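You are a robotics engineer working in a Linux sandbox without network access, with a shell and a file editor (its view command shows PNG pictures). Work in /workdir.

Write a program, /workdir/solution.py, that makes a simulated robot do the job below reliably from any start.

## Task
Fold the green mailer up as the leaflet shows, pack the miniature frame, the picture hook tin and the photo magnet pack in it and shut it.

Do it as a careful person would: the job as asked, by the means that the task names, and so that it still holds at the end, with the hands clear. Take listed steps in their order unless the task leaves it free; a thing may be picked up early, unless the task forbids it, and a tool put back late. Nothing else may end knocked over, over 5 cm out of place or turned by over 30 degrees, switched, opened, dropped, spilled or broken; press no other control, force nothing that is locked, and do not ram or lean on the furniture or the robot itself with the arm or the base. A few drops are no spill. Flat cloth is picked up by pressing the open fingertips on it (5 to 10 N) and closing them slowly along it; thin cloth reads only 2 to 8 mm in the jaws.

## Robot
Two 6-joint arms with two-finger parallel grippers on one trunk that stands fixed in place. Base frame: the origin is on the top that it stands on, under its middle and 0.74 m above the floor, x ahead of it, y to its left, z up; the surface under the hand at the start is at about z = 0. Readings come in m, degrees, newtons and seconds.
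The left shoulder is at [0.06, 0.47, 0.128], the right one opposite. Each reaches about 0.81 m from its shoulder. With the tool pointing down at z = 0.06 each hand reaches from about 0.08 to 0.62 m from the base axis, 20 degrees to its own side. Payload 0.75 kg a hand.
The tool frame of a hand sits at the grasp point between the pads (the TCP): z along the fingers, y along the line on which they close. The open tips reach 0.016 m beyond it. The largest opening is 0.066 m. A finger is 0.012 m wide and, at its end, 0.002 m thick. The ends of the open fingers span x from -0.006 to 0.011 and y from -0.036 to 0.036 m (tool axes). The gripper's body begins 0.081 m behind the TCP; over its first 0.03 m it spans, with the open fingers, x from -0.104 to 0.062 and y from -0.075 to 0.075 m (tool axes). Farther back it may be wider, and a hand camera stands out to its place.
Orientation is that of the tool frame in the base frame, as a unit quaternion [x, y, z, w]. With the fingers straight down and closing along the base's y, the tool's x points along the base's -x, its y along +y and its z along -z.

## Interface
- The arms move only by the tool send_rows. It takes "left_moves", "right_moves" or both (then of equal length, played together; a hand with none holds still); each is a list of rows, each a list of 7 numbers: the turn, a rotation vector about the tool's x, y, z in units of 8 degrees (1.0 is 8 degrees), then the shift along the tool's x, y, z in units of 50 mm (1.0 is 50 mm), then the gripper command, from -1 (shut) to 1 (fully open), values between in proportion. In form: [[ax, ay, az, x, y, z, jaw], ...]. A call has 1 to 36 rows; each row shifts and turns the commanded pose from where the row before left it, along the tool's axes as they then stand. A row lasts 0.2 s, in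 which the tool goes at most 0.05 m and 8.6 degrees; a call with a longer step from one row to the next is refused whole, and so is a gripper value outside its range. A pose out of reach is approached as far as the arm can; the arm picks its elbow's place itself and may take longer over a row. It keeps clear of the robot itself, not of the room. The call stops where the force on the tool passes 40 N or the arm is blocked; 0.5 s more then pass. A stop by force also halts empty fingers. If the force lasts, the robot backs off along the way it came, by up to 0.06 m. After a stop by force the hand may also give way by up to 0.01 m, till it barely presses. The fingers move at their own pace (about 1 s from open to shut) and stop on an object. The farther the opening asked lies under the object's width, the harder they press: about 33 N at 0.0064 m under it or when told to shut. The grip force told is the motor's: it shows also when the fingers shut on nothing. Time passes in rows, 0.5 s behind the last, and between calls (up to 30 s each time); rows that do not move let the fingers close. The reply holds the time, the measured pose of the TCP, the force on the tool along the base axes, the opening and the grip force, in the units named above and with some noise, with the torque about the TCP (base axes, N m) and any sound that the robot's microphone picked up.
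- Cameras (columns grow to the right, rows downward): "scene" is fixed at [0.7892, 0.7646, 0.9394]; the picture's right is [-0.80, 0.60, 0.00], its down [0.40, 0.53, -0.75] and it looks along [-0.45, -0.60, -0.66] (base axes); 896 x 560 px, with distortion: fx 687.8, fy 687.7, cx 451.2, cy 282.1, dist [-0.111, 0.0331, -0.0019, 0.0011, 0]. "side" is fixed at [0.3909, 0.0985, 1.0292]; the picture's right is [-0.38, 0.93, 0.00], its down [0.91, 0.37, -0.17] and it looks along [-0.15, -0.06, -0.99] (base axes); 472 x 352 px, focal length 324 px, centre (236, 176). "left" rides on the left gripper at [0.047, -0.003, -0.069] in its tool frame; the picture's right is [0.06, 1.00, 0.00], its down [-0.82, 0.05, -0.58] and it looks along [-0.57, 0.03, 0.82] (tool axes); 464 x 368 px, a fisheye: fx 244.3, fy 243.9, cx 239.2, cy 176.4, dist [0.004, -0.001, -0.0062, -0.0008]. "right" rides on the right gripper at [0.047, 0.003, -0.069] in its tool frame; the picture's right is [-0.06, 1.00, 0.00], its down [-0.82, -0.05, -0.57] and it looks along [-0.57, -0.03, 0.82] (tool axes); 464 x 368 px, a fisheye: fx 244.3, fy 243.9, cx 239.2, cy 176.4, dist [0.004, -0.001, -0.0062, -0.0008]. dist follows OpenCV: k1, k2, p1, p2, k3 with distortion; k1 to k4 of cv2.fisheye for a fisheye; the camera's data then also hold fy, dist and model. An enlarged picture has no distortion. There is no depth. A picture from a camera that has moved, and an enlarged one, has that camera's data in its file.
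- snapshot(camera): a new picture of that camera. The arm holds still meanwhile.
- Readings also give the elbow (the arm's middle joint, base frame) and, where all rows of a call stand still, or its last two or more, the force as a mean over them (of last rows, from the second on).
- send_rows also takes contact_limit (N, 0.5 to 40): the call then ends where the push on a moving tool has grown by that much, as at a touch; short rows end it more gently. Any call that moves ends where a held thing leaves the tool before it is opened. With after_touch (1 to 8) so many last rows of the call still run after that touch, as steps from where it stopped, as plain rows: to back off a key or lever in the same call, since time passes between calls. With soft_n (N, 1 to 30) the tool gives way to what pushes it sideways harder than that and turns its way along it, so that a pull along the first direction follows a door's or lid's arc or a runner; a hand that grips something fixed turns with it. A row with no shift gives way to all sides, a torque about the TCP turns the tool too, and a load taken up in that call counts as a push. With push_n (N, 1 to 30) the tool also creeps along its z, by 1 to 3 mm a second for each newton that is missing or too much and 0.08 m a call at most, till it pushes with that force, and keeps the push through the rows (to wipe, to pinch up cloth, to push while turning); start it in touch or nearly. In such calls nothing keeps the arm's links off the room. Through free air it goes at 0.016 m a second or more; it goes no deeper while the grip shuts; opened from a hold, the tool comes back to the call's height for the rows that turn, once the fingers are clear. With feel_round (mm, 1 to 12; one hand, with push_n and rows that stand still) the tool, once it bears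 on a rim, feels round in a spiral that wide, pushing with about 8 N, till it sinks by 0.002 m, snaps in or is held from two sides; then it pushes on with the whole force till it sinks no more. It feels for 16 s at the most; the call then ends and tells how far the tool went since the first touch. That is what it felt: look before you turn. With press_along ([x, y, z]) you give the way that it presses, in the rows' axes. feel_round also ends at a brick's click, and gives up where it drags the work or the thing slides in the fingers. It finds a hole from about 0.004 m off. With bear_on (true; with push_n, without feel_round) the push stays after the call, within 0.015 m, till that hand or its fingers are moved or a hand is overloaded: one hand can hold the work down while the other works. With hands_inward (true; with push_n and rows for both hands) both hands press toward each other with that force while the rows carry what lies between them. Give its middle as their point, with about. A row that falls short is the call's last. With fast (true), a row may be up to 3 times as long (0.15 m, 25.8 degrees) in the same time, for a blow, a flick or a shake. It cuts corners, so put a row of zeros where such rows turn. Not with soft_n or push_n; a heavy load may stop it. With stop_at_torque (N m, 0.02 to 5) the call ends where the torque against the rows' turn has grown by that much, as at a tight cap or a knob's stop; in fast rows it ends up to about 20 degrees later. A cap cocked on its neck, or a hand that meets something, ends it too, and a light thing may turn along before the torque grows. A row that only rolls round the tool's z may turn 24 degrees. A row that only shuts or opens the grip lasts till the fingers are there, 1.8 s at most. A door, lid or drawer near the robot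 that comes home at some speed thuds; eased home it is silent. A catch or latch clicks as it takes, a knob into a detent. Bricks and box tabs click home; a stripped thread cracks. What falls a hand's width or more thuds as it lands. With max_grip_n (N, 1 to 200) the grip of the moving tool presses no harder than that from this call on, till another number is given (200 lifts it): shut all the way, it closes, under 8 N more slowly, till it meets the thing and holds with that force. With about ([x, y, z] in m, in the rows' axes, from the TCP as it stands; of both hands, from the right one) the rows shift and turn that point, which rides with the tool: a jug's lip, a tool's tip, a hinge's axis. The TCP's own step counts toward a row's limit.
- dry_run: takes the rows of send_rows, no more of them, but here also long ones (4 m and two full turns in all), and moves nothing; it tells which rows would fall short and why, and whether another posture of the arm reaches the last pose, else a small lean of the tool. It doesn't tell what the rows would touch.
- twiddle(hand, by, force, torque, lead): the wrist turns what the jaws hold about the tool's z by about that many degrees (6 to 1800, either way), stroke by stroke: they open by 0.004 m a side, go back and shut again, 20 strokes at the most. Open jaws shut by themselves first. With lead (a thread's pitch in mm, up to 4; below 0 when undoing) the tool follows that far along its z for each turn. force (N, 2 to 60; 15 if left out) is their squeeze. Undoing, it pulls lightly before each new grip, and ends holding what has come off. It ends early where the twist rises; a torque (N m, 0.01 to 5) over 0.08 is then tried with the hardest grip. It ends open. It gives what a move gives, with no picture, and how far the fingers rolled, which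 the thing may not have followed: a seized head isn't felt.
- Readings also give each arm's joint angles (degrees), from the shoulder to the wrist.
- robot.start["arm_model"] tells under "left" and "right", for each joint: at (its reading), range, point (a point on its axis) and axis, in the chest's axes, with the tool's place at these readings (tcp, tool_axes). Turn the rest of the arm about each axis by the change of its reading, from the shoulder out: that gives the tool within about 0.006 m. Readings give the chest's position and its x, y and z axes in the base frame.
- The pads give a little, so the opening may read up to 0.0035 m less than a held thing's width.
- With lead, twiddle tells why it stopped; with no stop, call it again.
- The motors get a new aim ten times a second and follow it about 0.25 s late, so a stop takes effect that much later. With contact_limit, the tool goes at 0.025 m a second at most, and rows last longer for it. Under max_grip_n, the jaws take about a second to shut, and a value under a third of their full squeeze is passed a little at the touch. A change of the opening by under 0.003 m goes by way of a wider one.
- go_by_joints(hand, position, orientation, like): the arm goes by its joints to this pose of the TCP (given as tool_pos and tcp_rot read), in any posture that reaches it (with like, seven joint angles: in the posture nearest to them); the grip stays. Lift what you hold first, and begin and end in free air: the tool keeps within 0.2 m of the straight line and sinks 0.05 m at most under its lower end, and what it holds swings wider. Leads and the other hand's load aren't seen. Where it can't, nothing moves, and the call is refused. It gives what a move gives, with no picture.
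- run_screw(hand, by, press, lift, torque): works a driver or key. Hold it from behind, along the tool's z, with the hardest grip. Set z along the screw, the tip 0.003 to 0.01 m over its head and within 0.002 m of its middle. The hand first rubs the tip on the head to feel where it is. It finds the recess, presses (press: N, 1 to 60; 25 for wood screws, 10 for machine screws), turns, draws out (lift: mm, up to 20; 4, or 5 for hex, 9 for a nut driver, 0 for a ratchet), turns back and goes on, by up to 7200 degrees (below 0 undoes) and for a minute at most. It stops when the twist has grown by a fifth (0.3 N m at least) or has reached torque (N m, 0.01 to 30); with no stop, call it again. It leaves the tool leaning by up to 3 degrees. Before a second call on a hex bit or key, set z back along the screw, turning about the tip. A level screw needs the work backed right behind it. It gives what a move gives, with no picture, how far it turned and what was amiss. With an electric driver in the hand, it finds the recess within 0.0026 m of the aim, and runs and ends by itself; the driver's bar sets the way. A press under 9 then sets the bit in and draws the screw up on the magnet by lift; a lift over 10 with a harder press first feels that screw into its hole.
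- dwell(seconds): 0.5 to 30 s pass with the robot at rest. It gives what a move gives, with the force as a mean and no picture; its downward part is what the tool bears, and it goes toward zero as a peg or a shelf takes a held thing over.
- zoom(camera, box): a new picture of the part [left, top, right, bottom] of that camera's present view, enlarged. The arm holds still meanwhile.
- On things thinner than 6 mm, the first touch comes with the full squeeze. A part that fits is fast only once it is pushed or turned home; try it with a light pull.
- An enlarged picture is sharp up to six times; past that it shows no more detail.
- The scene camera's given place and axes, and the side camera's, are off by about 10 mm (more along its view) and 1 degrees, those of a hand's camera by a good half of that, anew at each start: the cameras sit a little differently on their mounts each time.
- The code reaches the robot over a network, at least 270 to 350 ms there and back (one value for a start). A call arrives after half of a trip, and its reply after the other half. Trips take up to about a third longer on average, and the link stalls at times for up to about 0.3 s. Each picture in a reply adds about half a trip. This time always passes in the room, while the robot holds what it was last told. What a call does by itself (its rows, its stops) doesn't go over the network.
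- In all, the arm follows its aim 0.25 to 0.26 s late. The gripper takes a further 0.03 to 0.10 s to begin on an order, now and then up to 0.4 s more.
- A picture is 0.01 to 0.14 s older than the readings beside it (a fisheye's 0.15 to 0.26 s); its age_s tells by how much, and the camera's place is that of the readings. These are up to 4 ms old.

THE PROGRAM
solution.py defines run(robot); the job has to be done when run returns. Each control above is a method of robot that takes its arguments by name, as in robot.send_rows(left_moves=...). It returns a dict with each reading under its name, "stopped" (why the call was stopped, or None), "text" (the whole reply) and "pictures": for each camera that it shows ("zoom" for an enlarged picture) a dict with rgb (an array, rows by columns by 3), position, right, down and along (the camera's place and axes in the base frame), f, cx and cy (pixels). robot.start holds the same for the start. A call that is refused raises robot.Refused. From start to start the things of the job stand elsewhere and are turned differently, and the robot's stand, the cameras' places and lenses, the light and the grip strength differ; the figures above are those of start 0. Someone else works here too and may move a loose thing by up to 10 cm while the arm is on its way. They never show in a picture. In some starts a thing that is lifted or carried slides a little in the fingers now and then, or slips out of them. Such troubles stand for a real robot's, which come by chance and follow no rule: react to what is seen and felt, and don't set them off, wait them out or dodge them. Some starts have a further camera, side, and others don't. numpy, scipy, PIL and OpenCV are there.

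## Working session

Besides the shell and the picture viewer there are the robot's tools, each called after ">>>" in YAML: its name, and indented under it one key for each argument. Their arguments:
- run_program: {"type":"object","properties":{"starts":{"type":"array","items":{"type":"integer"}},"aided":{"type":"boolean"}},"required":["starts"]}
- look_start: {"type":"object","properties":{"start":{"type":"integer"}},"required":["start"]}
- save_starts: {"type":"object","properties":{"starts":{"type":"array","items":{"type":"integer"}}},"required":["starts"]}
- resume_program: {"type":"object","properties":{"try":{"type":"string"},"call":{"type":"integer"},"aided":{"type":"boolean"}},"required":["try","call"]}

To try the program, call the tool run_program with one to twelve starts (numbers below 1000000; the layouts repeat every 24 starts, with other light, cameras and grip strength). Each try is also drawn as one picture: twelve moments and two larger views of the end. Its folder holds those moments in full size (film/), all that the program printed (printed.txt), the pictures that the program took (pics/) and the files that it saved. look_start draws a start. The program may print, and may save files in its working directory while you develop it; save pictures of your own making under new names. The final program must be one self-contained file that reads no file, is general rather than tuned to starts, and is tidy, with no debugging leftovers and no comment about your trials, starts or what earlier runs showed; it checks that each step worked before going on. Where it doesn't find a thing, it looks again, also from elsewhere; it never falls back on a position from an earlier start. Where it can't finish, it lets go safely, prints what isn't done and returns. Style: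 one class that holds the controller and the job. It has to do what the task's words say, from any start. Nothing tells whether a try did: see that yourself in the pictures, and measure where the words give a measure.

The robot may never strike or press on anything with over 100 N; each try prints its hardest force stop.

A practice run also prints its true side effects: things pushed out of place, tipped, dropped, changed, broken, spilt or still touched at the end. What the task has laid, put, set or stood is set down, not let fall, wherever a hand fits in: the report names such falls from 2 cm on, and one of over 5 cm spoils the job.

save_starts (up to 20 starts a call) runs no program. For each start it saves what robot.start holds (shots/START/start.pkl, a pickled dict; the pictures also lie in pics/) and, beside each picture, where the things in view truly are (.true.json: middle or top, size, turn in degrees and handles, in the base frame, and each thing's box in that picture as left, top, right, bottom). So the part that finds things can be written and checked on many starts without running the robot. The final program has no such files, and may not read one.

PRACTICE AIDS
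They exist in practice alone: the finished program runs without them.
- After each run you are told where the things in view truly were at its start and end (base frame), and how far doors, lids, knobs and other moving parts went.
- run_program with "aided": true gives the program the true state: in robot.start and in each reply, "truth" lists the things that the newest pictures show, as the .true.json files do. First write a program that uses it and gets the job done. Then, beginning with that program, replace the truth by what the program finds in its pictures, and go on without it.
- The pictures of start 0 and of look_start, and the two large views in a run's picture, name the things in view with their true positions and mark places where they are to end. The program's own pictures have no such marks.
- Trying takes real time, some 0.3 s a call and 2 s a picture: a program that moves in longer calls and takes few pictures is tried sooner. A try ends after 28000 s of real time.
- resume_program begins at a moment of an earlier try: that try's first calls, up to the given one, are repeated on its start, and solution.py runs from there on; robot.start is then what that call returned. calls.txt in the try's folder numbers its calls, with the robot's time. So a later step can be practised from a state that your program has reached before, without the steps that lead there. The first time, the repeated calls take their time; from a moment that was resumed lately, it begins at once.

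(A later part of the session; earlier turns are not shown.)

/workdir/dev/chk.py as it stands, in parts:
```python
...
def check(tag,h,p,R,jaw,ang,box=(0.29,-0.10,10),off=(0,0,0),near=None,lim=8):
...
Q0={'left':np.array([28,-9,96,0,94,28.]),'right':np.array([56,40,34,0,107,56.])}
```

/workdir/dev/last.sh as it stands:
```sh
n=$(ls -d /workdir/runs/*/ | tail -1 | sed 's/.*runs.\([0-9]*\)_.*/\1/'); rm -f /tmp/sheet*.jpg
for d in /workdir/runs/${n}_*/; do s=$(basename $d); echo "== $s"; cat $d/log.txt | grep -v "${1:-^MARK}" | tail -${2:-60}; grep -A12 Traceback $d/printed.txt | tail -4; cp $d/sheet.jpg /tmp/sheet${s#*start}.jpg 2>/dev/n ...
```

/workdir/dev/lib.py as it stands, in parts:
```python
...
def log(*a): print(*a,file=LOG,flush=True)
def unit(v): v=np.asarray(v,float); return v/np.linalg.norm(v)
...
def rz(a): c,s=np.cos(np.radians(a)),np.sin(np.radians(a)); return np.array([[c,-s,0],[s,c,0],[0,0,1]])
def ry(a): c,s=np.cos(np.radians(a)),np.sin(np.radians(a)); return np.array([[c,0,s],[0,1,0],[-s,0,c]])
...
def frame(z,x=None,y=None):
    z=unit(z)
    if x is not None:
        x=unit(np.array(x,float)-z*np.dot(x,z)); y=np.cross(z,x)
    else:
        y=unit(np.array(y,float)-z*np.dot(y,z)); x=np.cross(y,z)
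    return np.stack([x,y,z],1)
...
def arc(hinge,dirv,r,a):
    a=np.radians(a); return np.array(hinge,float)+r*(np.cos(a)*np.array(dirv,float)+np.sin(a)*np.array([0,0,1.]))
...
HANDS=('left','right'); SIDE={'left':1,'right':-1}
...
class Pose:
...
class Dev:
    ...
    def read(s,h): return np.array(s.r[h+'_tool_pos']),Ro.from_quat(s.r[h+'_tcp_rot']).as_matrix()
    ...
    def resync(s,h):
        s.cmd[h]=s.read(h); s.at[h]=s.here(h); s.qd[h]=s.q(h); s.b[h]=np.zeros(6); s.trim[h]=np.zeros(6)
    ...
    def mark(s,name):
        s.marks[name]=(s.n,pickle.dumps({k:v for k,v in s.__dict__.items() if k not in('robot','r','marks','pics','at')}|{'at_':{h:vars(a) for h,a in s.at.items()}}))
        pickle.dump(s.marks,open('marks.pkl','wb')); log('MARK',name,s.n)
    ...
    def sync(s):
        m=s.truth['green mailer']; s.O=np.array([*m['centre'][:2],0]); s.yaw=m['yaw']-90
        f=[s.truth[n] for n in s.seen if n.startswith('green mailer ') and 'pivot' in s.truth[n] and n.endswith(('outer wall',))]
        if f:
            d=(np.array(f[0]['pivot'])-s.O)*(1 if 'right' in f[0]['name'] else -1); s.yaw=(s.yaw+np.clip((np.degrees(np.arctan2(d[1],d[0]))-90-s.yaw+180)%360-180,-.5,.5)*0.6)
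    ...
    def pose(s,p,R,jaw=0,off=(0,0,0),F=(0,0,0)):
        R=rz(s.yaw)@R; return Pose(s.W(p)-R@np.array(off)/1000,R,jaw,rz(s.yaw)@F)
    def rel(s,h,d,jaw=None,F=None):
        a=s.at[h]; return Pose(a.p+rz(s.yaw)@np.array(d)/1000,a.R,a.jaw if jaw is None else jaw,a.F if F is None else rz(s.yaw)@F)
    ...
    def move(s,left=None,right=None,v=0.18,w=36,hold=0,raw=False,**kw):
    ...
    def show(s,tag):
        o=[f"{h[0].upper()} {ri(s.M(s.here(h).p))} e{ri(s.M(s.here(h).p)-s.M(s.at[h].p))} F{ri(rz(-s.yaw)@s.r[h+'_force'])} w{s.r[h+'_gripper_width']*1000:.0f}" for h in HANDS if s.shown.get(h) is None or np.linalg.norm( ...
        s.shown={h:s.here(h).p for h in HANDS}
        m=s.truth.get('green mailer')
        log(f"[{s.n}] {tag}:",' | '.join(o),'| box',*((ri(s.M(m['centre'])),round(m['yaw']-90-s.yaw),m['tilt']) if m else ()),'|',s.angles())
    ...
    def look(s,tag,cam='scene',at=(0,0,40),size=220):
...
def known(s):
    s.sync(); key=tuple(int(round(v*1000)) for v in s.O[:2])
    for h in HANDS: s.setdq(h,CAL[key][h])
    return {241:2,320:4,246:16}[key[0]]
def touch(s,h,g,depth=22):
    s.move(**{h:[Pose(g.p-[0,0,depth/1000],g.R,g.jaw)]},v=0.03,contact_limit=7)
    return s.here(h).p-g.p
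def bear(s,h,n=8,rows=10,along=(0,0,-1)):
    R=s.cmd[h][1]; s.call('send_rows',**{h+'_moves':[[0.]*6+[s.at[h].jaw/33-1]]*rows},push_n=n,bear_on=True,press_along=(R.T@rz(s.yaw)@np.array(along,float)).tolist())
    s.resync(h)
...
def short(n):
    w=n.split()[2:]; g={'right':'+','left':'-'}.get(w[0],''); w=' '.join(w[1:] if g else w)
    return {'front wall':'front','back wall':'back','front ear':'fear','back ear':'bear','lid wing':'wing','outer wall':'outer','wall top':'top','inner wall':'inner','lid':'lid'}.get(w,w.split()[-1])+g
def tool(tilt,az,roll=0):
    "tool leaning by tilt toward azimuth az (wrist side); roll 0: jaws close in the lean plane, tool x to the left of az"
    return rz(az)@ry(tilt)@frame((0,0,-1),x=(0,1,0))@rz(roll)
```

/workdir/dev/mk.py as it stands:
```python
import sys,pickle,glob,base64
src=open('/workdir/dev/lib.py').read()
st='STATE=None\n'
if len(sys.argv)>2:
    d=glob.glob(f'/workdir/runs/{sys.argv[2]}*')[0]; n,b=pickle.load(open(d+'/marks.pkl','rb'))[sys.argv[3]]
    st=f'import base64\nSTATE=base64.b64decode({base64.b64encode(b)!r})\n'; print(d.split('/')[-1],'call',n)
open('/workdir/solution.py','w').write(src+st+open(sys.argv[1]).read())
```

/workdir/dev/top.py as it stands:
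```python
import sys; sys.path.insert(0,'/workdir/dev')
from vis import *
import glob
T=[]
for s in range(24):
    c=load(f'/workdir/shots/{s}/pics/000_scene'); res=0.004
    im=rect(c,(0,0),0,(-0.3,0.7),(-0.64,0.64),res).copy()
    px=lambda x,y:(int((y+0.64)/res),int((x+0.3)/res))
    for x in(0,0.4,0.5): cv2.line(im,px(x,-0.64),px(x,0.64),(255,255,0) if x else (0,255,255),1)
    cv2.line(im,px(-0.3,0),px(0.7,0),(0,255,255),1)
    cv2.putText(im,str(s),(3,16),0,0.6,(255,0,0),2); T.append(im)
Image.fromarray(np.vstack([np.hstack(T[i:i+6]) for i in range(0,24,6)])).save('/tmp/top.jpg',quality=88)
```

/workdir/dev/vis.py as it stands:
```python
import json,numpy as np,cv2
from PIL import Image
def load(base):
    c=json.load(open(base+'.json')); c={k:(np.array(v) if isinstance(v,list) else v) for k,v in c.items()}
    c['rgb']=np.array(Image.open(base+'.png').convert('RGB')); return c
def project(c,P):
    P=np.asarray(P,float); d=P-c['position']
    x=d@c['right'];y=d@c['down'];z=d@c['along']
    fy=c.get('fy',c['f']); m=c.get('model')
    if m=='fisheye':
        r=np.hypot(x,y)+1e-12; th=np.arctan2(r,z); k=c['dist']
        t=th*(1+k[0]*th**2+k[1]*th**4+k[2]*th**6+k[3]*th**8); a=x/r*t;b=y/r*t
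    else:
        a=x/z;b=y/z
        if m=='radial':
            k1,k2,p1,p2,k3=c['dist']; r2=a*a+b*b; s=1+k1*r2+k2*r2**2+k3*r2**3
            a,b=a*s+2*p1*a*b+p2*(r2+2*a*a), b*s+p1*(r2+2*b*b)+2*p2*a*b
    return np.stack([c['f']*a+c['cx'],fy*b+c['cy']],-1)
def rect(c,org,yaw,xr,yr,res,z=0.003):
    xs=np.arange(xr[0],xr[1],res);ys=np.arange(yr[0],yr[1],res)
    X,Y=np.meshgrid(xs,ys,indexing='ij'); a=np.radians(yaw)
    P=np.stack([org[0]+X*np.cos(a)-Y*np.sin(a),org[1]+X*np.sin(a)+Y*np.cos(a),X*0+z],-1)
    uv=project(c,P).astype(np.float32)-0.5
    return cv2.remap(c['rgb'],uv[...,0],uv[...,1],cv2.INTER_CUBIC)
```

```bash
cd /workdir
cat > /tmp/c1.py <<'E'
exec(open('/workdir/dev/chk.py').read())
H=(-56.5,0,1.5)
q=Q0['right']
print('fork')
for th,r,Y,t,ps in((0,52,-137,20,0),(0,52,-110,55,0),(0,52,-84,62,0),(20,55,-80,68,12),(45,58,-78,75,32),(70,58,-78,75,52),(95,58,-78,72,70),(115,58,-78,70,78)):
    p=arc((-56.5,Y,1.5),(-1,0,0),r,th)+arc((0,0,0),(-1,0,0),2,th-90); R=ry(ps)@tool(t,-90,0)
    q=check(f'{th}','right',p,R,66,{'back':th,'bear-':25 if th==0 else 12},off=(0,33,0),near=q)
print('holder')
for az,t,ro in((60,40,90),(80,40,90),(45,45,90)):
  for th in(90,115,125):
    check(f'{az} {t} {th}','left',(35,55,3),tool(t,az,ro),66,{'back':th},near=Q0['left'])
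print('push')
q=Q0['right']
for th,r,Y,t,az,ro in((55,60,-70,72,-105,90),(55,60,-70,72,-115,90),(75,60,-65,65,-120,90),(95,60,-60,55,-125,90),(120,60,-50,42,-125,90),(145,60,-45,30,-120,90),(168,60,-45,25,-120,90)):
    p=arc((-56.5,Y,1.5),(-1,0,0),r,th)+arc((0,0,0),(-1,0,0),4,th-90)
    q=check(f'{th}','right',p,tool(t,az,ro),0,{'back':th},near=q)
print('front')
q=Q0['right']
for th,r,t,j in((0,62,20,66),(30,58,25,66),(60,56,25,50),(90,56,25,40),(120,56,28,36),(145,56,32,30),(168,56,35,30)):
    p=arc((56.5,-40,1.5),(1,0,0),r,th)+arc((0,0,0),(1,0,0),2,th-90)
    q=check(f'{th}','right',p,tool(t,0,0),j,{'back':86,'front':th},off=(0,j/2,0),near=q)
for az,t,ro in((90,45,90),(70,45,90),(70,40,0)):
  for th in(0,90,115):
    check(f'{az} {t} {th}','left',(0,70,3),tool(t,az,ro),30,{'back':86,'front':th},near=Q0['left'])
E
python3 /tmp/c1.py
```

```text
fork
0 r0.23 [48,-6,143,29,34,195] LIMIT fing-bear-:7
0 r0.19 [27,2,154,90,51,119] fing-bear-:5 fing-table:2
0 r0.19 [30,9,154,100,57,110] fing-bear-:-1 fing-table:-0 rail-table:4
20 r0.21 [26,11,150,93,66,123] fing-back:2 fing-bear-:-1 fing-wing-:7 rail-table:8
45 r0.24 [21,17,144,89,77,143] fing-back:1 fing-bear-:-1 fing-wing-:4
70 r0.29 [20,22,135,84,83,167] fing-back:1 fing-bear-:-1 fing-wing-:4
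95 r0.33 [19,29,124,80,88,187] LIMIT fing-back:1 fing-bear-:-1 fing-wing-:4
115 r0.36 [19,35,117,79,92,197] LIMIT fing-back:1 fing-bear-:-1 fing-wing-:5 stub-table:5
holder
60 40 90 r0.49 [51,38,84,49,46,-90] fing-table:8
60 40 115 r0.49 [51,38,84,49,46,-90] fing-table:8 rail-wing+:6 block-lid:0 block-tuck:-0 block-wing+:4
60 40 125 r0.49 [51,38,84,49,46,-90] fing-wing+:-1 fing-table:8 rail-wing+:-1 motor-wing+:4 block-lid:-1 block-tuck:-1 block-wing+:-1
80 40 90 r0.45 [56,32,95,51,28,-76] fing-table:8
80 40 115 r0.45 [56,32,95,51,28,-76] fing-back:6 fing-lid:4 fing-bear+:8 fing-wing+:-1 fing-table:8 rail-bear+:6 rail-wing+:-1 block-lid:-0 block-tuck:-1 block-wing+:-1 wrist-wing+:7
80 40 125 r0.45 [56,32,95,51,28,-76] fing-back:-1 fing-lid:-1 fing-bear+:-0 fing-wing+:-1 fing-table:8 rail-wing+:-1 motor-wing+:-1 block-lid:-1 block-tuck:-1 block-wing+:-1
45 45 90 r0.52 [48,44,75,52,61,-103] fing-table:6
45 45 115 r0.52 [48,44,75,52,61,-103] fing-table:6 block-lid:1 block-tuck:-0 block-wing+:8
45 45 125 r0.52 [48,44,75,52,61,-103] fing-table:6 block-lid:0 block-tuck:-1 block-wing+:-1
push
55 r0.15 [32,11,162,-56,-67,7] fing-back:-1 fing-lid:-0 fing-bear-:-1 fing-wing-:-1 rail-wing-:-0 motor-wing-:8
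55 r0.13 [42,9,166,-34,-69,2] fing-back:-1 fing-lid:-1 fing-bear-:-1 fing-wing-:-1 rail-wing-:1 motor-wing-:6
75 r0.15 [48,-3,163,-28,-47,10] fing-back:-1 fing-lid:-1 fing-bear-:2 fing-wing-:-1 rail-wing-:0 motor-wing-:4 block-wing-:8
95 r0.18 [52,-9,155,-29,-23,19] fing-back:4 fing-lid:1 fing-wing-:3 rail-wing-:-1
120 r0.24 [51,-6,142,-105,-9,95] fing-lid:8
145 r0.29 [49,2,130,-152,-22,136]
168 r0.32 [49,8,126,-159,-25,142]
front
0 r0.53 [42,43,65,11,89,120]
30 r0.54 [42,43,60,13,98,121] fing-front:3
60 r0.53 [43,39,64,13,98,122] fing-front:1
90 r0.51 [44,35,71,14,96,123]
120 r0.50 [45,33,77,16,94,123]
145 r0.49 [45,34,79,18,94,122]
168 r0.49 [45,36,80,19,93,121]
90 45 0 r0.40 [61,27,108,-95,-13,82] fing-table:6 rail-bear+:1 rail-wing+:6
90 45 90 r0.40 [61,27,108,-95,-13,82] fing-table:6 rail-fear+:-1 rail-bear+:1 rail-wing+:6
90 45 115 r0.40 [61,27,108,-95,-13,82] fing-front:-1 fing-fear+:-1 fing-table:6 rail-fear+:2 rail-bear+:1 rail-wing+:6
70 45 0 r0.43 [55,31,101,69,32,-101] fing-table:6
70 45 90 r0.43 [55,31,101,69,32,-101] fing-front:3 fing-fear+:-1 fing-table:6 rail-fear+:-1
70 45 115 r0.43 [55,31,101,69,32,-101] fing-front:-1 fing-fear+:-1 fing-table:6 rail-fear+:-0 stub-fear+:-0
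70 40 0 r0.44 [56,31,98,55,33,3] fing-table:0
70 40 90 r0.44 [56,31,98,55,33,3] fing-fear+:-0 fing-table:0 rail-fear+:7
70 40 115 r0.44 [56,31,98,55,33,3] fing-front:-1 fing-fear+:-1 fing-table:0 rail-fear+:-1
```

```bash
cd /workdir; cat > /tmp/c1.py <<'E'
exec(open('/workdir/dev/chk.py').read())
B=(0.29,-0.10,22)
q=Q0['right']
print('fork')
for th,r,Y,t,ps in((0,52,-150,15,0),(0,52,-137,25,0),(0,52,-110,52,0),(0,52,-84,60,0),(20,55,-80,66,12),(45,58,-78,72,30),(70,58,-78,72,45),(90,58,-78,68,55),(108,58,-78,65,62)):
    p=arc((-56.5,Y,1.5),(-1,0,0),r,th)+arc((0,0,0),(-1,0,0),2,th-90); R=ry(ps)@tool(t,-90,0)
    q=check(f'{th}','right',p,R,66,{'back':th,'bear-':30 if th==0 else 15},B,off=(0,33,0),near=q,lim=5)
print('holder')
for az,t,ro in((45,40,90),(45,40,-90),(45,30,0)):
  for th in(100,110):
    check(f'{az} {t} {th}','left',(30,45,3),tool(t,az,ro),40,{'back':th},B,near=Q0['left'],lim=5)
for az,t,ro in((70,30,90),(70,30,-90),(90,15,90)):
  for th in(130,168):
    check(f'{az} {t} {th}','left',(0,160,3),tool(t,az,ro),66,{'back':th},B,near=Q0['left'],lim=5)
print('push')
q=Q0['right']
for th,r,Y,t,az,ro in((55,60,-70,68,-110,90),(75,60,-65,62,-115,90),(95,60,-60,52,-120,90),(120,60,-50,42,-115,90),(145,60,-45,35,-95,90),(168,60,-45,30,-75,90)):
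    p=arc((-56.5,Y,1.5),(-1,0,0),r,th)+arc((0,0,0),(-1,0,0),4,th-90)
    q=check(f'{th}','right',p,tool(t,az,ro),0,{'back':th},B,near=q,lim=5)
E
python3 /tmp/c1.py; python3 dev/top.py
```

```text
fork
0 r0.26 [41,-2,138,22,41,183] LIMIT
0 r0.25 [36,-2,140,37,43,166]
0 r0.24 [21,7,144,69,58,126] fing-table:3
0 r0.24 [23,12,144,77,63,118] fing-bear-:-1 fing-table:1 rail-table:7
20 r0.27 [21,15,139,73,72,131] fing-back:2 fing-bear-:-1
45 r0.30 [19,20,131,72,82,149] fing-back:1 fing-bear-:-1 fing-wing-:3
70 r0.34 [19,25,122,70,88,168] fing-back:1 fing-bear-:-1 fing-wing-:4
90 r0.38 [21,29,113,67,92,182] LIMIT fing-back:1 fing-bear-:-1 fing-wing-:4
108 r0.42 [22,35,104,65,96,192] LIMIT fing-back:1 fing-bear-:-1
holder
45 40 100 r0.49 [53,39,83,49,48,-91]
45 40 110 r0.49 [53,39,83,49,48,-91] block-lid:1 block-tuck:-1
45 40 100 r0.49 [53,39,83,49,48,89]
45 40 110 r0.49 [53,39,83,49,48,89]
45 30 100 r0.50 [56,39,77,33,51,15] fing-table:3
45 30 110 r0.50 [56,39,77,33,51,15] fing-table:3
70 30 130 r0.36 [62,16,118,36,22,-57]
70 30 168 r0.36 [62,16,118,36,22,-57]
70 30 130 r0.36 [62,16,118,36,22,123]
70 30 168 r0.36 [62,16,118,36,22,123]
90 15 130 r0.40 [68,20,107,0,38,0]
90 15 168 r0.40 [68,20,107,0,38,0]
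push
55 r0.19 [22,8,155,-77,-63,18] fing-back:-1 fing-lid:-1 fing-bear-:-1 fing-wing-:-1 rail-wing-:0 motor-wing-:4
75 r0.20 [28,0,153,-76,-52,29] fing-back:-1 fing-lid:0 fing-bear-:-0 fing-wing-:-1 rail-wing-:-1 motor-wing-:-1 block-wing-:4
95 r0.22 [35,-5,147,-85,-35,50] fing-back:3 fing-lid:0 fing-wing-:1 rail-wing-:-1
120 r0.27 [38,0,135,-113,-33,76] rail-wing-:-1
145 r0.34 [37,11,120,-132,-47,77] fing-back:4 fing-lid:5
168 r0.40 [38,20,108,-144,-57,69]
```

View /tmp/top.jpg

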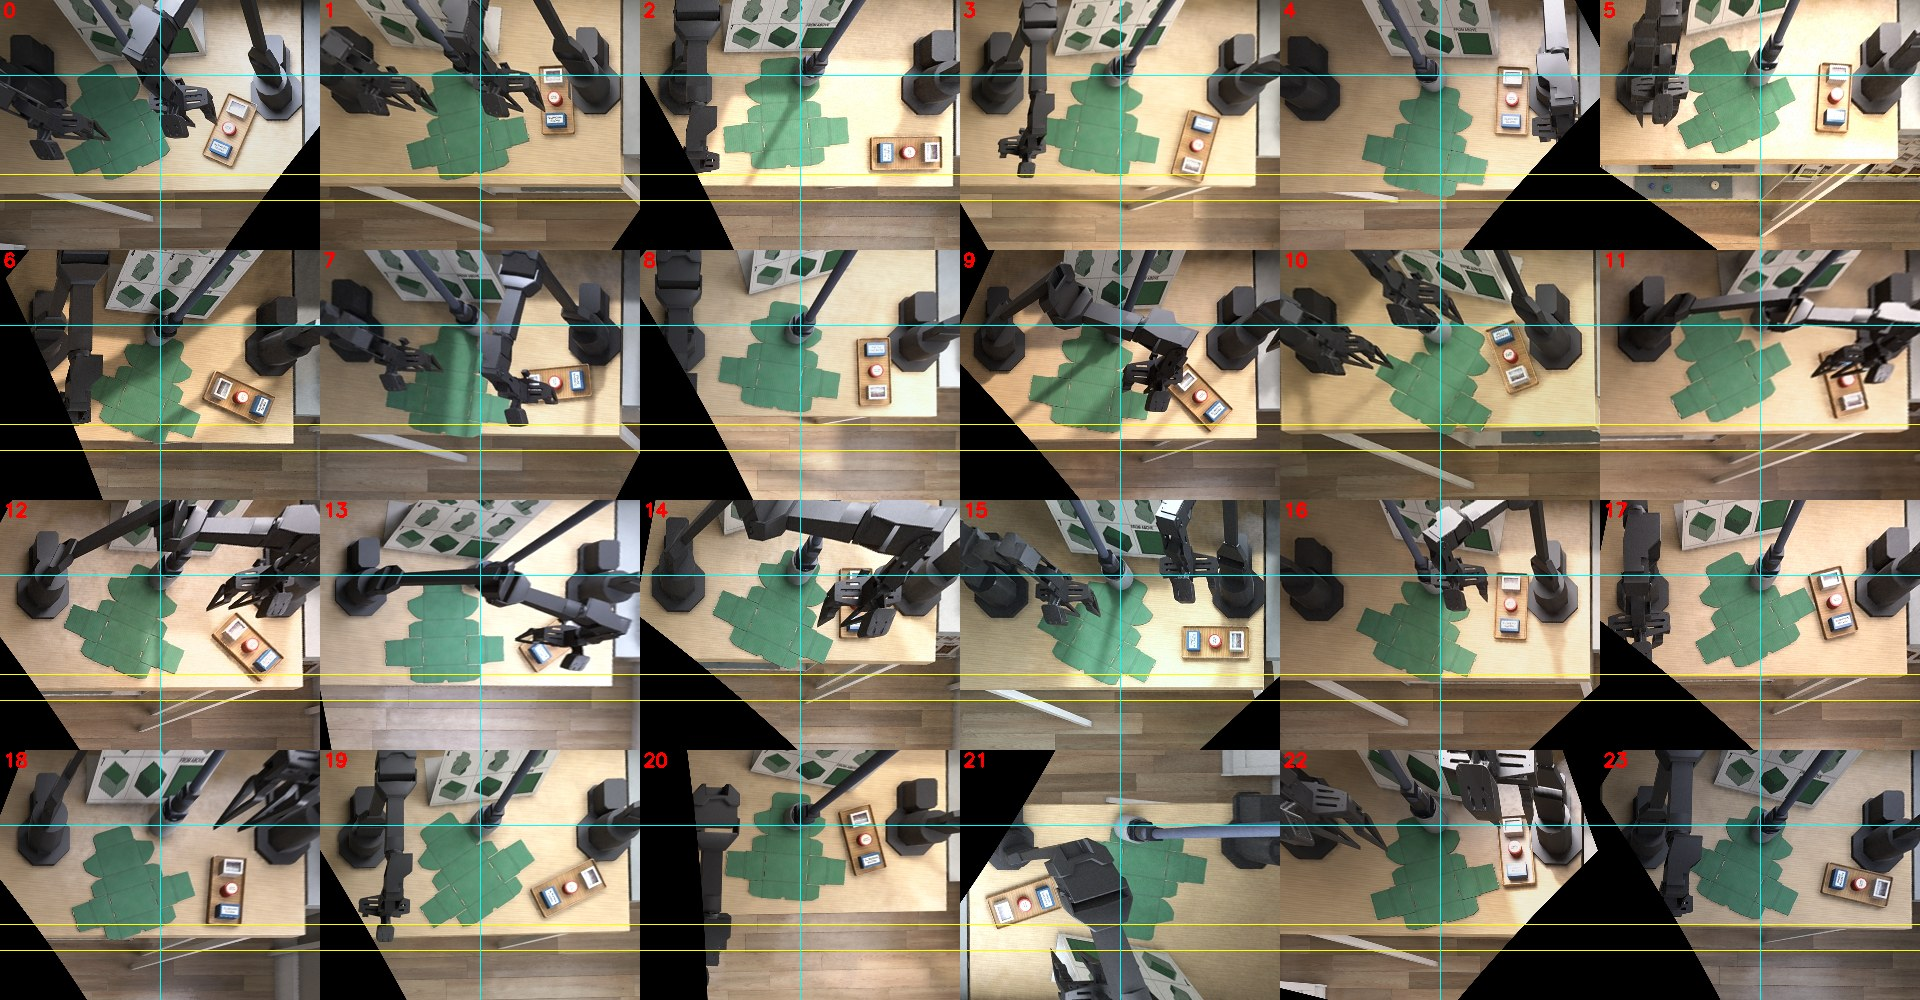

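```bash
cd /workdir; cat > dev/job.py <<'E'
def sweep(f,table,step=10):
    T=np.array(table,float); out=[f(*T[0])]
    for a,b in zip(T,T[1:]):
        n=max(1,int(np.ceil(abs(b[0]-a[0])/step))); out+=[f(*(a+(b-a)*i/n)) for i in range(1,n+1)]
    return out
def ang(s,n):
    for k,t in s.truth.items():
        if 'now' in t and short(k)==n: return t['now']
def up(s,h,z=150,v=0.18):
    a=s.at[h]; s.move(**{h:Pose([a.p[0],a.p[1],z/1000],a.R,a.jaw)},v=v)
def park(s,h,z=0.2):
    s.move(**{h:Pose([0.30,0.27*SIDE[h],z],frame((0,0,-1),x=(-1,0,0)),66)},v=.24,w=42)
def drag(s,h,goal,at=(0,0),R=None):
    R=tool(0,90,90) if R is None else R
    s.sync(); g=s.pose((*at,15),R,66); s.move(**{h:[s.pose((*at,130),R,66),g]}); touch(s,h,g); bear(s,h,8,5)
    for i in range(3):
        s.sync(); d=np.array([*goal[:2],0])-s.O; da=goal[2]-s.yaw
        if np.linalg.norm(d)<0.006 and abs(da)<2.5: break
        a=s.at[h]; s.move(**{h:Pose(s.O+d+rz(da)@(a.p-s.O),rz(da)@a.R,66)},v=.06,w=20,push_n=8,bear_on=True,raw=True); s.resync(h); s.show('drag')
    up(s,h,40,.1); up(s,h); s.sync(); log('box',s.O.round(3),round(s.yaw))
def hold(s,h,p,R,jaw=66,n=14,via=130):
    g=s.pose((*p,15),R,jaw); s.move(**{h:[s.pose((*p,via),R,jaw),g]}); touch(s,h,g); bear(s,h,n)
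def prise(s,h,E,az,roll,name,tries=5):
    out=rz(az)[:,0]; off=(0,33*np.cos(np.radians(roll)),0); E=np.array([*E,0.])
    for i in range(tries):
        R=tool(15 if i==0 else 25,az,roll); s.sync()
        g=s.pose(E+5.5*out+[0,0,10],R,66,off); s.move(**{h:g}); zt=10+touch(s,h,g)[2]*1000
        P=lambda x,z: s.pose(E+x*out+[0,0,zt+z],R,66,off)
        s.move(**{h:[P(5.5,-7),P(-9,-7),P(-9,-3),P(-9,14)]},v=.03,raw=True,hold=1); s.show(f'prise {zt:.1f}')
        if ang(s,name)>6: return zt
        s.move(**{h:P(9,15)},v=.05)
    raise RuntimeError('prise failed')
def back1(s):
    s.move(right=s.pose((-88,-160,130),tool(15,-90,-20),66,(0,33,0)))
    hold(s,'left',(25,40),tool(40,45,-90),50)
    zt=prise(s,'right',(-92,-143.8),-90,0,'bear-')
    f=lambda th,r,Y,t,ps,z: s.pose(arc((-56.5,Y,1.5),(-1,0,0),r,th)+arc((0,0,0),(-1,0,0),2,th-90)+[0,0,z+zt],ry(ps)@tool(t,-90,0),66,(0,33,0))
    s.move(right=sweep(f,[(0,40,-130,35,0,14),(0,50,-112,54,0,9),(0,52,-84,60,0,5)]),v=.06); s.show('under'); s.look('under',at=(-90,-90,30),size=130)
    s.move(right=sweep(f,[(20,55,-78,66,12,0),(45,58,-75,72,28,0)]),v=.08); s.show('45'); s.look('45',at=(-90,-90,60),size=180)
    s.move(right=sweep(f,[(45,58,-75,72,28,0),(70,58,-75,72,40,0),(90,58,-75,68,44,0),(106,58,-75,65,44,0)]),v=.08); s.show('106'); s.look('106',at=(-50,-50,90),size=220)
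    s.move(right=sweep(f,[(106,58,-75,65,44,0),(90,58,-75,68,44,0),(70,58,-75,72,40,0),(50,58,-80,72,30,0),(50,58,-170,72,30,0)]),v=.12); s.show('out')
def back2(s):
    s.sync(); up(s,'left',60); s.move(left=s.pose((40,120,110),tool(30,60,-90),66)); hold(s,'left',(0,160),tool(25,65,-90),66,10,80); s.sync()
    f=lambda th,r,Y,t,az,ro: s.pose(arc((-56.5,Y,1.5),(-1,0,0),r,th)+arc((0,0,0),(-1,0,0),4,th-90),tool(t,az,ro),0)
    s.move(right=[f(45,60,-175,70,-100,40),f(40,60,-170,66,-105,60),f(42,60,-70,68,-108,62)],v=.1); s.show('behind')
    s.move(right=sweep(f,[(55,60,-70,68,-110,62),(75,60,-65,62,-118,62),(95,60,-60,52,-125,70),(120,60,-50,42,-120,80)]),v=.08); s.show('120'); s.look('120',at=(-50,-50,90),size=220)
    s.move(right=sweep(f,[(120,60,-50,42,-120,80),(145,60,-45,35,-100,90),(168,60,-45,30,-80,90)]),v=.08,hold=2); s.show('168'); s.look('168',at=(0,0,40),size=220)
    s.move(right=sweep(f,[(168,60,-45,30,-80,90),(145,60,-45,35,-100,90),(120,60,-50,42,-120,80),(95,60,-60,52,-125,70),(72,60,-65,62,-118,62),(70,60,-175,62,-105,62)]),v=.15); s.show('out'); s.look('rest',at=(-50,0,90),size=220)
E
cat > dev/e11.py <<'E'
def run(robot):
    s=Dev(robot); known(s); park(s,'left')
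    drag(s,'right',(0.265,-0.105,24)); s.mark('placed')
    back1(s); s.mark('back1'); back2(s); s.mark('back2')
E
sed -i "s#src+st+open#src+open('/workdir/dev/job.py').read()+st+open#" dev/mk.py; python3 dev/mk.py dev/e11.py
```

```text
(no output)
```

>>> run_program:
  starts: [2]
  aided: true

```text
start 2: the program crashed; ended at 18 s after 9 calls; force stops 0; side effects: none; picture: runs/023_start2/film.png
truly, at the start (base frame, m): green mailer middle [0.241, -0.077, 0.002], turned 94.0 degrees; miniature frame middle [0.311, 0.467, 0.013], turned -179.0 degrees; green mailer inside top [0.237, -0.077, 0.003], turned 94.0 degrees; picture hook tin middle [0.312, 0.382, 0.013], turned -179.0 degrees; photo magnet pack middle [0.313, 0.297, 0.013], turned -179.0 degrees; green mailer left inner wall middle [0.257, -0.282, 0.002], turned to 0.0 degrees (shut 90.0, open 0.0); gift tray middle [0.312, 0.382, 0.006], turned -179.0 degrees; green mailer left wall top middle [0.254, -0.244, 0.002], turned to 0.0 degrees (shut 90.0, open 0.0); green mailer left front ear middle [0.34, -0.185, 0.002], turned to -0.0 degrees (shut 90.0, open 0.0); green mailer left outer wall middle [0.251, -0.206, 0.002], turned to -0.0 degrees (shut 90.0, open 0.0); green mailer left back ear middle [0.159, -0.199, 0.002], turned to 0.0 degrees (shut 90.0, open 0.0)
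truly, at the end (base frame, m): green mailer middle [0.27, -0.11, 0.002], turned 95.0 degrees; miniature frame middle [0.311, 0.467, 0.013], turned -179.0 degrees; green mailer inside top [0.266, -0.11, 0.003], turned 95.0 degrees; picture hook tin middle [0.312, 0.382, 0.013], turned -179.0 degrees; photo magnet pack middle [0.313, 0.297, 0.013], turned -179.0 degrees; green mailer front wall middle [0.361, -0.102, 0.002], turned to 0.1 degrees (shut 90.0, open 0.0); green mailer back wall middle [0.178, -0.118, 0.002], turned to 0.0 degrees (shut 90.0, open 0.0); green mailer right outer wall middle [0.259, 0.018, 0.002], turned to 0.0 degrees (shut 90.0, open 0.0); green mailer left outer wall middle [0.281, -0.239, 0.002], turned to 0.0 degrees (shut 90.0, open 0.0); green mailer right front ear middle [0.351, 0.012, 0.002], turned to 0.0 degrees (shut 90.0, open 0.0); green mailer right back ear middle [0.17, -0.003, 0.002], turned to 0.0 degrees (shut 90.0, open 0.0); green mailer left front ear middle [0.37, -0.217, 0.002], turned to 0.0 degrees (shut 90.0, open 0.0); green mailer left back ear middle [0.19, -0.233, 0.002], turned to 0.0 degrees (shut 90.0, open 0.0); green mailer right wall top middle [0.256, 0.057, 0.002], turned to 0.0 degrees (shut 90.0, open 0.0); green mailer left wall top middle [0.284, -0.277, 0.002], turned to 0.0 degrees (shut 90.0, open 0.0); gift tray middle [0.312, 0.382, 0.006], turned -179.0 degrees
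truly, parts that move: green mailer left inner wall turns from 90 (shut) to 0 (open) degrees: 0 at the start, 0 to 0 on the way, 0 at the end; green mailer left wall top turns from 90 (shut) to 0 (open) degrees: 0 at the start, 0 to 0 on the way, 0 at the end; green mailer left front ear turns from 90 (shut) to 0 (open) degrees: -0 at the start, -0 to -0 on the way, 0 at the end; green mailer left outer wall turns from 90 (shut) to 0 (open) degrees: -0 at the start, -0 to 0.1 on the way, 0 at the end; green mailer left back ear turns from 90 (shut) to 0 (open) degrees: 0 at the start, 0 to 0 on the way, 0 at the end; green mailer right inner wall turns from 90 (shut) to 0 (open) degrees: 0 at the start, 0 to 0 on the way, 0 at the end; green mailer right wall top turns from 90 (shut) to 0 (open) degrees: 0 at the start, 0 to 0 on the way, 0 at the end; green mailer right front ear turns from 90 (shut) to 0 (open) degrees: -0 at the start, -0 to -0 on the way, 0 at the end
Traceback (most recent call last):
  File "solution.py", line 232, in run
    back1(s); s.mark('back1'); back2(s); s.mark('back2')
    ~~~~~^^^
  File "solution.py", line 213, in back1
    s.move(right=s.pose((-88,-160,130),tool(15,-90,-20),66,(0,33,0)))
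    ~~~~~~^^^^^^^^^^^^^^^^^^^^^^^^^^^^^^^^^^^^^^^^^^^^^^^^^^^^^^^^^^^
  File "solution.py", line 104, in move
    aims={h:s.aim(h,Pose(A[h].p+t*(g.p-A[h].p),A[h].R@Ro.from_rotvec(t*turn[h]).as_matrix(),g.jaw,A[h].F+t*(g.F-A[h].F))) for h,g in goal.items()}
            ~~~~~^^^^^^^^^^^^^^^^^^^^^^^^^^^^^^^^^^^^^^^^^^^^^^^^^^^^^^^^^^^^^^^^^^^^^^^^^^^^^^^^^^^^^^^^^^^^^^^^^^^^^^^^
  File "solution.py", line 90, in aim
    if q is None or (q<LO).any() or (q>HI).any(): raise RuntimeError(f'{h} cannot reach {s.M(g.p).round()} {q}')
                                                  ^^^^^^^^^^^^^^^^^^^^^^^^^^^^^^^^^^^^^^^^^^^^^^^^^^^^^^^^^^^^^^
RuntimeError: right cannot reach [-79. -98. 141.] [ 53.26661115 -17.1591865  123.18174462  11.92093122  65.92328388
 176.25039213]
```

```bash
cd /workdir; bash dev/last.sh
```

```text
== 023_start2
[5] drag: L [84,340,199] e[0,0,0] F[1,0,2] w66 | R [13,-13,3] e[0,0,0] F[-1,8,10] w66 | box [11,-17,2] 0 0 | 
[6] drag: R [13,-8,4] e[0,0,0] F[-1,5,8] w66 | box [13,-15,2] 0 0 | 
[7] drag: R [-4,9,4] e[0,0,0] F[-5,2,10] w66 | box [3,-3,2] 0 0 | 
box [ 0.27 -0.11  0.  ] 5
    s.move(right=s.pose((-88,-160,130),tool(15,-90,-20),66,(0,33,0)))
    ~~~~~~^^^^^^^^^^^^^^^^^^^^^^^^^^^^^^^^^^^^^^^^^^^^^^^^^^^^^^^^^^^
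  File "solution.py", line 104, in move
    aims={h:s.aim(h,Pose(A[h].p+t*(g.p-A[h].p),A[h].R@Ro.from_rotvec(t*turn[h]).as_matrix(),g.jaw,A[h].F+t*(g.F-A[h].F))) for h,g in goal.items()}
```

```bash
cd /workdir; python3 - <<'E'
s=open('dev/job.py').read()
a=s.index('def drag'); b=s.index('def hold')
s=s[:a]+'''def drag(s,goal,Y=120,X=0):
    s.sync(); R={'left':tool(12,90,90),'right':tool(12,-90,-90)}; g={h:s.pose((X,Y*SIDE[h],15),R[h],30) for h in HANDS}
    s.move(**{h:[s.pose((X,Y*SIDE[h],130),R[h],30),g[h]] for h in HANDS})
    for h in HANDS: touch(s,h,g[h]); bear(s,h,6,3)
    s.sync(); da=goal[2]-s.yaw; T={h:Pose(np.array([*goal[:2],0])+rz(da)@(s.at[h].p-s.O),rz(da)@s.at[h].R,30) for h in HANDS}
    for i in range(3):
        e={h:(T[h].p-s.at[h].p)*[1,1,0] for h in HANDS}
        if max(np.linalg.norm(x) for x in e.values())<0.006: break
        s.move(**{h:Pose(s.at[h].p+e[h]+unit(e[h])*0.006*(i>0),T[h].R,30) for h in HANDS},v=.06,w=20,push_n=6,bear_on=True,raw=True)
        for h in HANDS: s.resync(h)
        s.show('drag')
    s.move(**{h:[s.rel(h,(0,0,30)),s.rel(h,(0,0,130))] for h in HANDS}); s.sync(); log('box',s.O.round(3),round(s.yaw))
'''+s[b:]
s=s.replace("tool(15,-90,-20),66,(0,33,0)","tool(15,-90,180),66,(0,-33,0)").replace("(-92,-143.8),-90,0,","(-92,-143.8),-90,180,").replace("ry(ps)@tool(t,-90,0),66,(0,33,0)","ry(ps)@tool(t,-90,180),66,(0,-33,0)")
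open('dev/job.py','w').write(s)
E
sed -i "s/drag(s,'right',/drag(s,/; s/; park(s,'left')//" dev/e11.py; python3 dev/mk.py dev/e11.py
```

```text
(no output)
```

>>> run_program:
  starts: [2]
  aided: true

```text
start 2: the program crashed; ended at 56 s after 28 calls; force stops 0; side effects: gift mailer right inner is still touched; picture: runs/024_start2/film.png
truly, at the start (base frame, m): green mailer middle [0.241, -0.077, 0.002], turned 94.0 degrees; miniature frame middle [0.311, 0.467, 0.013], turned -179.0 degrees; green mailer inside top [0.237, -0.077, 0.003], turned 94.0 degrees; picture hook tin middle [0.312, 0.382, 0.013], turned -179.0 degrees; photo magnet pack middle [0.313, 0.297, 0.013], turned -179.0 degrees; green mailer left inner wall middle [0.257, -0.282, 0.002], turned to 0.0 degrees (shut 90.0, open 0.0); gift tray middle [0.312, 0.382, 0.006], turned -179.0 degrees; green mailer left wall top middle [0.254, -0.244, 0.002], turned to 0.0 degrees (shut 90.0, open 0.0); green mailer left front ear middle [0.34, -0.185, 0.002], turned to -0.0 degrees (shut 90.0, open 0.0); green mailer left outer wall middle [0.251, -0.206, 0.002], turned to -0.0 degrees (shut 90.0, open 0.0); green mailer left back ear middle [0.159, -0.199, 0.002], turned to 0.0 degrees (shut 90.0, open 0.0)
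truly, at the end (base frame, m): green mailer middle [0.266, -0.108, 0.002], turned 108.0 degrees; miniature frame middle [0.311, 0.467, 0.013], turned -179.0 degrees; green mailer inside top [0.262, -0.109, 0.003], turned 108.0 degrees; picture hook tin middle [0.312, 0.382, 0.013], turned -179.0 degrees; photo magnet pack middle [0.313, 0.297, 0.013], turned -179.0 degrees; green mailer right wall top middle [0.215, 0.052, 0.002], turned to -0.5 degrees (shut 90.0, open 0.0); green mailer right outer wall middle [0.227, 0.015, 0.002], turned to -0.0 degrees (shut 90.0, open 0.0); green mailer right inner wall middle [0.204, 0.089, 0.002], turned to 0.6 degrees (shut 90.0, open 0.0); green mailer left back ear middle [0.215, -0.245, 0.002], turned to 0.0 degrees (shut 90.0, open 0.0); green mailer right back ear middle [0.145, -0.026, 0.002], turned to 0.0 degrees (shut 90.0, open 0.0); green mailer right front ear middle [0.318, 0.029, 0.002], turned to 0.0 degrees (shut 90.0, open 0.0); green mailer left wall top middle [0.317, -0.268, 0.002], turned to 0.3 degrees (shut 90.0, open 0.0); green mailer left outer wall middle [0.305, -0.231, 0.002], turned to -0.0 degrees (shut 90.0, open 0.0); green mailer left inner wall middle [0.329, -0.304, 0.002], turned to 0.0 degrees (shut 90.0, open 0.0); green mailer left lid wing middle [0.125, -0.266, 0.002], turned to 0.0 degrees (shut 90.0, open 0.0); green mailer back wall middle [0.178, -0.136, 0.002], turned to 0.0 degrees (shut 90.0, open 0.0)
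truly, parts that move: green mailer left inner wall turns from 90 (shut) to 0 (open) degrees: 0 at the start, 0 to 0.1 on the way, 0 at the end; green mailer left wall top turns from 90 (shut) to 0 (open) degrees: 0 at the start, 0 to 0.4 on the way, 0.3 at the end; green mailer left front ear turns from 90 (shut) to 0 (open) degrees: -0 at the start, -0 to 0.1 on the way, 0.1 at the end; green mailer left outer wall turns from 90 (shut) to 0 (open) degrees: -0 at the start, -0 to 0.1 on the way, -0 at the end; green mailer left back ear turns from 90 (shut) to 0 (open) degrees: 0 at the start, 0 to 10.1 on the way, 0 at the end; green mailer right outer wall turns from 90 (shut) to 0 (open) degrees: -0 at the start, -0 to -0 on the way, -0 at the end; green mailer right wall top turns from 90 (shut) to 0 (open) degrees: 0 at the start, -0.6 to 0.3 on the way, -0.5 at the end; green mailer right inner wall turns from 90 (shut) to 0 (open) degrees: 0 at the start, 0 to 0.6 on the way, 0.6 at the end
Traceback (most recent call last):
  File "solution.py", line 236, in run
    back1(s); s.mark('back1'); back2(s); s.mark('back2')
                               ~~~~~^^^
  File "solution.py", line 228, in back2
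    s.move(right=[f(45,60,-175,70,-100,40),f(40,60,-170,66,-105,60),f(42,60,-70,68,-108,62)],v=.1); s.show('behind')
    ~~~~~~^^^^^^^^^^^^^^^^^^^^^^^^^^^^^^^^^^^^^^^^^^^^^^^^^^^^^^^^^^^^^^^^^^^^^^^^^^^^^^^^^^^^^^^^
  File "solution.py", line 104, in move
    aims={h:s.aim(h,Pose(A[h].p+t*(g.p-A[h].p),A[h].R@Ro.from_rotvec(t*turn[h]).as_matrix(),g.jaw,A[h].F+t*(g.F-A[h].F))) for h,g in goal.items()}
            ~~~~~^^^^^^^^^^^^^^^^^^^^^^^^^^^^^^^^^^^^^^^^^^^^^^^^^^^^^^^^^^^^^^^^^^^^^^^^^^^^^^^^^^^^^^^^^^^^^^^^^^^^^^^^
  File "solution.py", line 90, in aim
    if q is None or (q<LO).any() or (q>HI).any(): raise RuntimeError(f'{h} cannot reach {s.M(g.p).round()} {q}')
                                                  ^^^^^^^^^^^^^^^^^^^^^^^^^^^^^^^^^^^^^^^^^^^^^^^^^^^^^^^^^^^^^^
RuntimeError: right cannot reach [ -97. -171.   47.] [  -6.7754536     7.97355642  152.2761032    65.82459639   73.15651352
 -180.90788447]
```

```bash
cd /workdir; sed -i 's/; grep -A12 Traceback $d\/printed.txt | tail -4//' dev/last.sh; bash dev/last.sh
```

```text
== 024_start2
[6] drag: L [-9,87,8] e[0,0,0] F[0,7,6] w30 | R [51,-131,4] e[0,0,0] F[-9,-3,10] w30 | box [19,-15,2] 11 0 | 
[7] drag: L [-30,81,9] e[0,0,0] F[-1,8,2] w30 | R [63,-143,4] e[0,0,0] F[-8,-1,6] w30 | box [19,-22,2] 14 0 | 
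[8] drag: L [-28,79,9] e[0,0,0] F[-2,-4,5] w29 | box [19,-22,2] 14 0 | 
box [ 0.263 -0.097  0.   ] 18
[16] prise 1.6: L [41,40,9] e[0,0,0] F[0,5,16] w51 | R [-95,-109,19] e[-3,-6,-5] F[0,-4,-6] w66 | box [-2,1,2] -1 0 | bear-=10
[17] under: R [-106,-67,36] e[3,0,2] F[1,-1,3] w66 | box [-2,1,2] -1 0 | 
[19] 45: R [-81,-64,71] e[3,1,1] F[-5,1,4] w66 | box [-2,1,2] -1 0 | 
[21] 106: R [-20,-60,83] e[1,1,2] F[-7,0,2] w66 | box [-2,0,2] -1 0 | 
[23] out: R [-78,-158,77] e[1,1,3] F[-5,2,2] w66 | box [-2,0,2] -1 0 | 
```

```bash
cd /workdir; cat > /tmp/c1.py <<'E'
exec(open('/workdir/dev/chk.py').read())
B=(0.27,-0.10,24)
q=np.array([41,-2,138,22,41,3.])
for th,r,Y,t,az,ro in((0,48,-150,40,-90,130),(0,48,-150,52,-90,90),(0,50,-110,54,-90,90),(8,52,-86,58,-90,90),(25,56,-78,68,-92,90),(45,58,-72,74,-98,100),(60,58,-70,72,-104,130),(75,58,-68,66,-112,160),(90,58,-65,56,-125,180),(105,58,-60,45,-140,180),(125,58,-55,30,-155,180),(145,58,-50,15,-170,180),(168,58,-50,8,-170,180)):
    p=arc((-56.5,Y,1.5),(-1,0,0),r,th)+arc((0,0,0),(-1,0,0),4,th-90)+[0,0,7*(th==0)]
    q=check(f'{th}','right',p,tool(t,az,ro),0,{'back':th,'bear-':45 if th<10 else 20},B,near=q,lim=3)
E
python3 /tmp/c1.py
```

```text
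0 r0.24 [15,4,144,52,53,-99]
0 r0.25 [8,12,143,59,62,-153] fing-table:6
0 r0.24 [16,12,145,68,60,-154] fing-bear-:-1 fing-table:5
8 r0.23 [20,15,146,75,61,-158] fing-bear-:-1 fing-table:4 stub-table:-1
25 r0.23 [18,19,147,80,70,-165] fing-back:-0 fing-bear-:-1 stub-table:-3
45 r0.21 [18,19,149,88,74,-158] fing-back:-0 fing-lid:1 fing-bear-:-1 fing-wing-:-1 rail-wing-:-1 stub-table:4
60 r0.20 [20,13,152,94,70,-124] fing-back:-1 fing-lid:0 fing-bear-:-1 fing-wing-:-1 rail-wing-:-1
75 r0.19 [25,4,154,102,59,-87] fing-back:0 fing-lid:0 fing-bear-:-1 fing-wing-:-1 rail-wing-:-1
90 r0.18 [37,-7,154,112,37,-53] fing-back:1 fing-lid:-1 fing-wing-:-1
105 r0.20 [52,-11,149,106,9,-25]
125 r0.27 [59,-4,135,166,-21,-68]
145 r0.34 [59,6,119,170,-41,-59]
168 r0.37 [56,13,113,176,-47,-65] LIMIT
```

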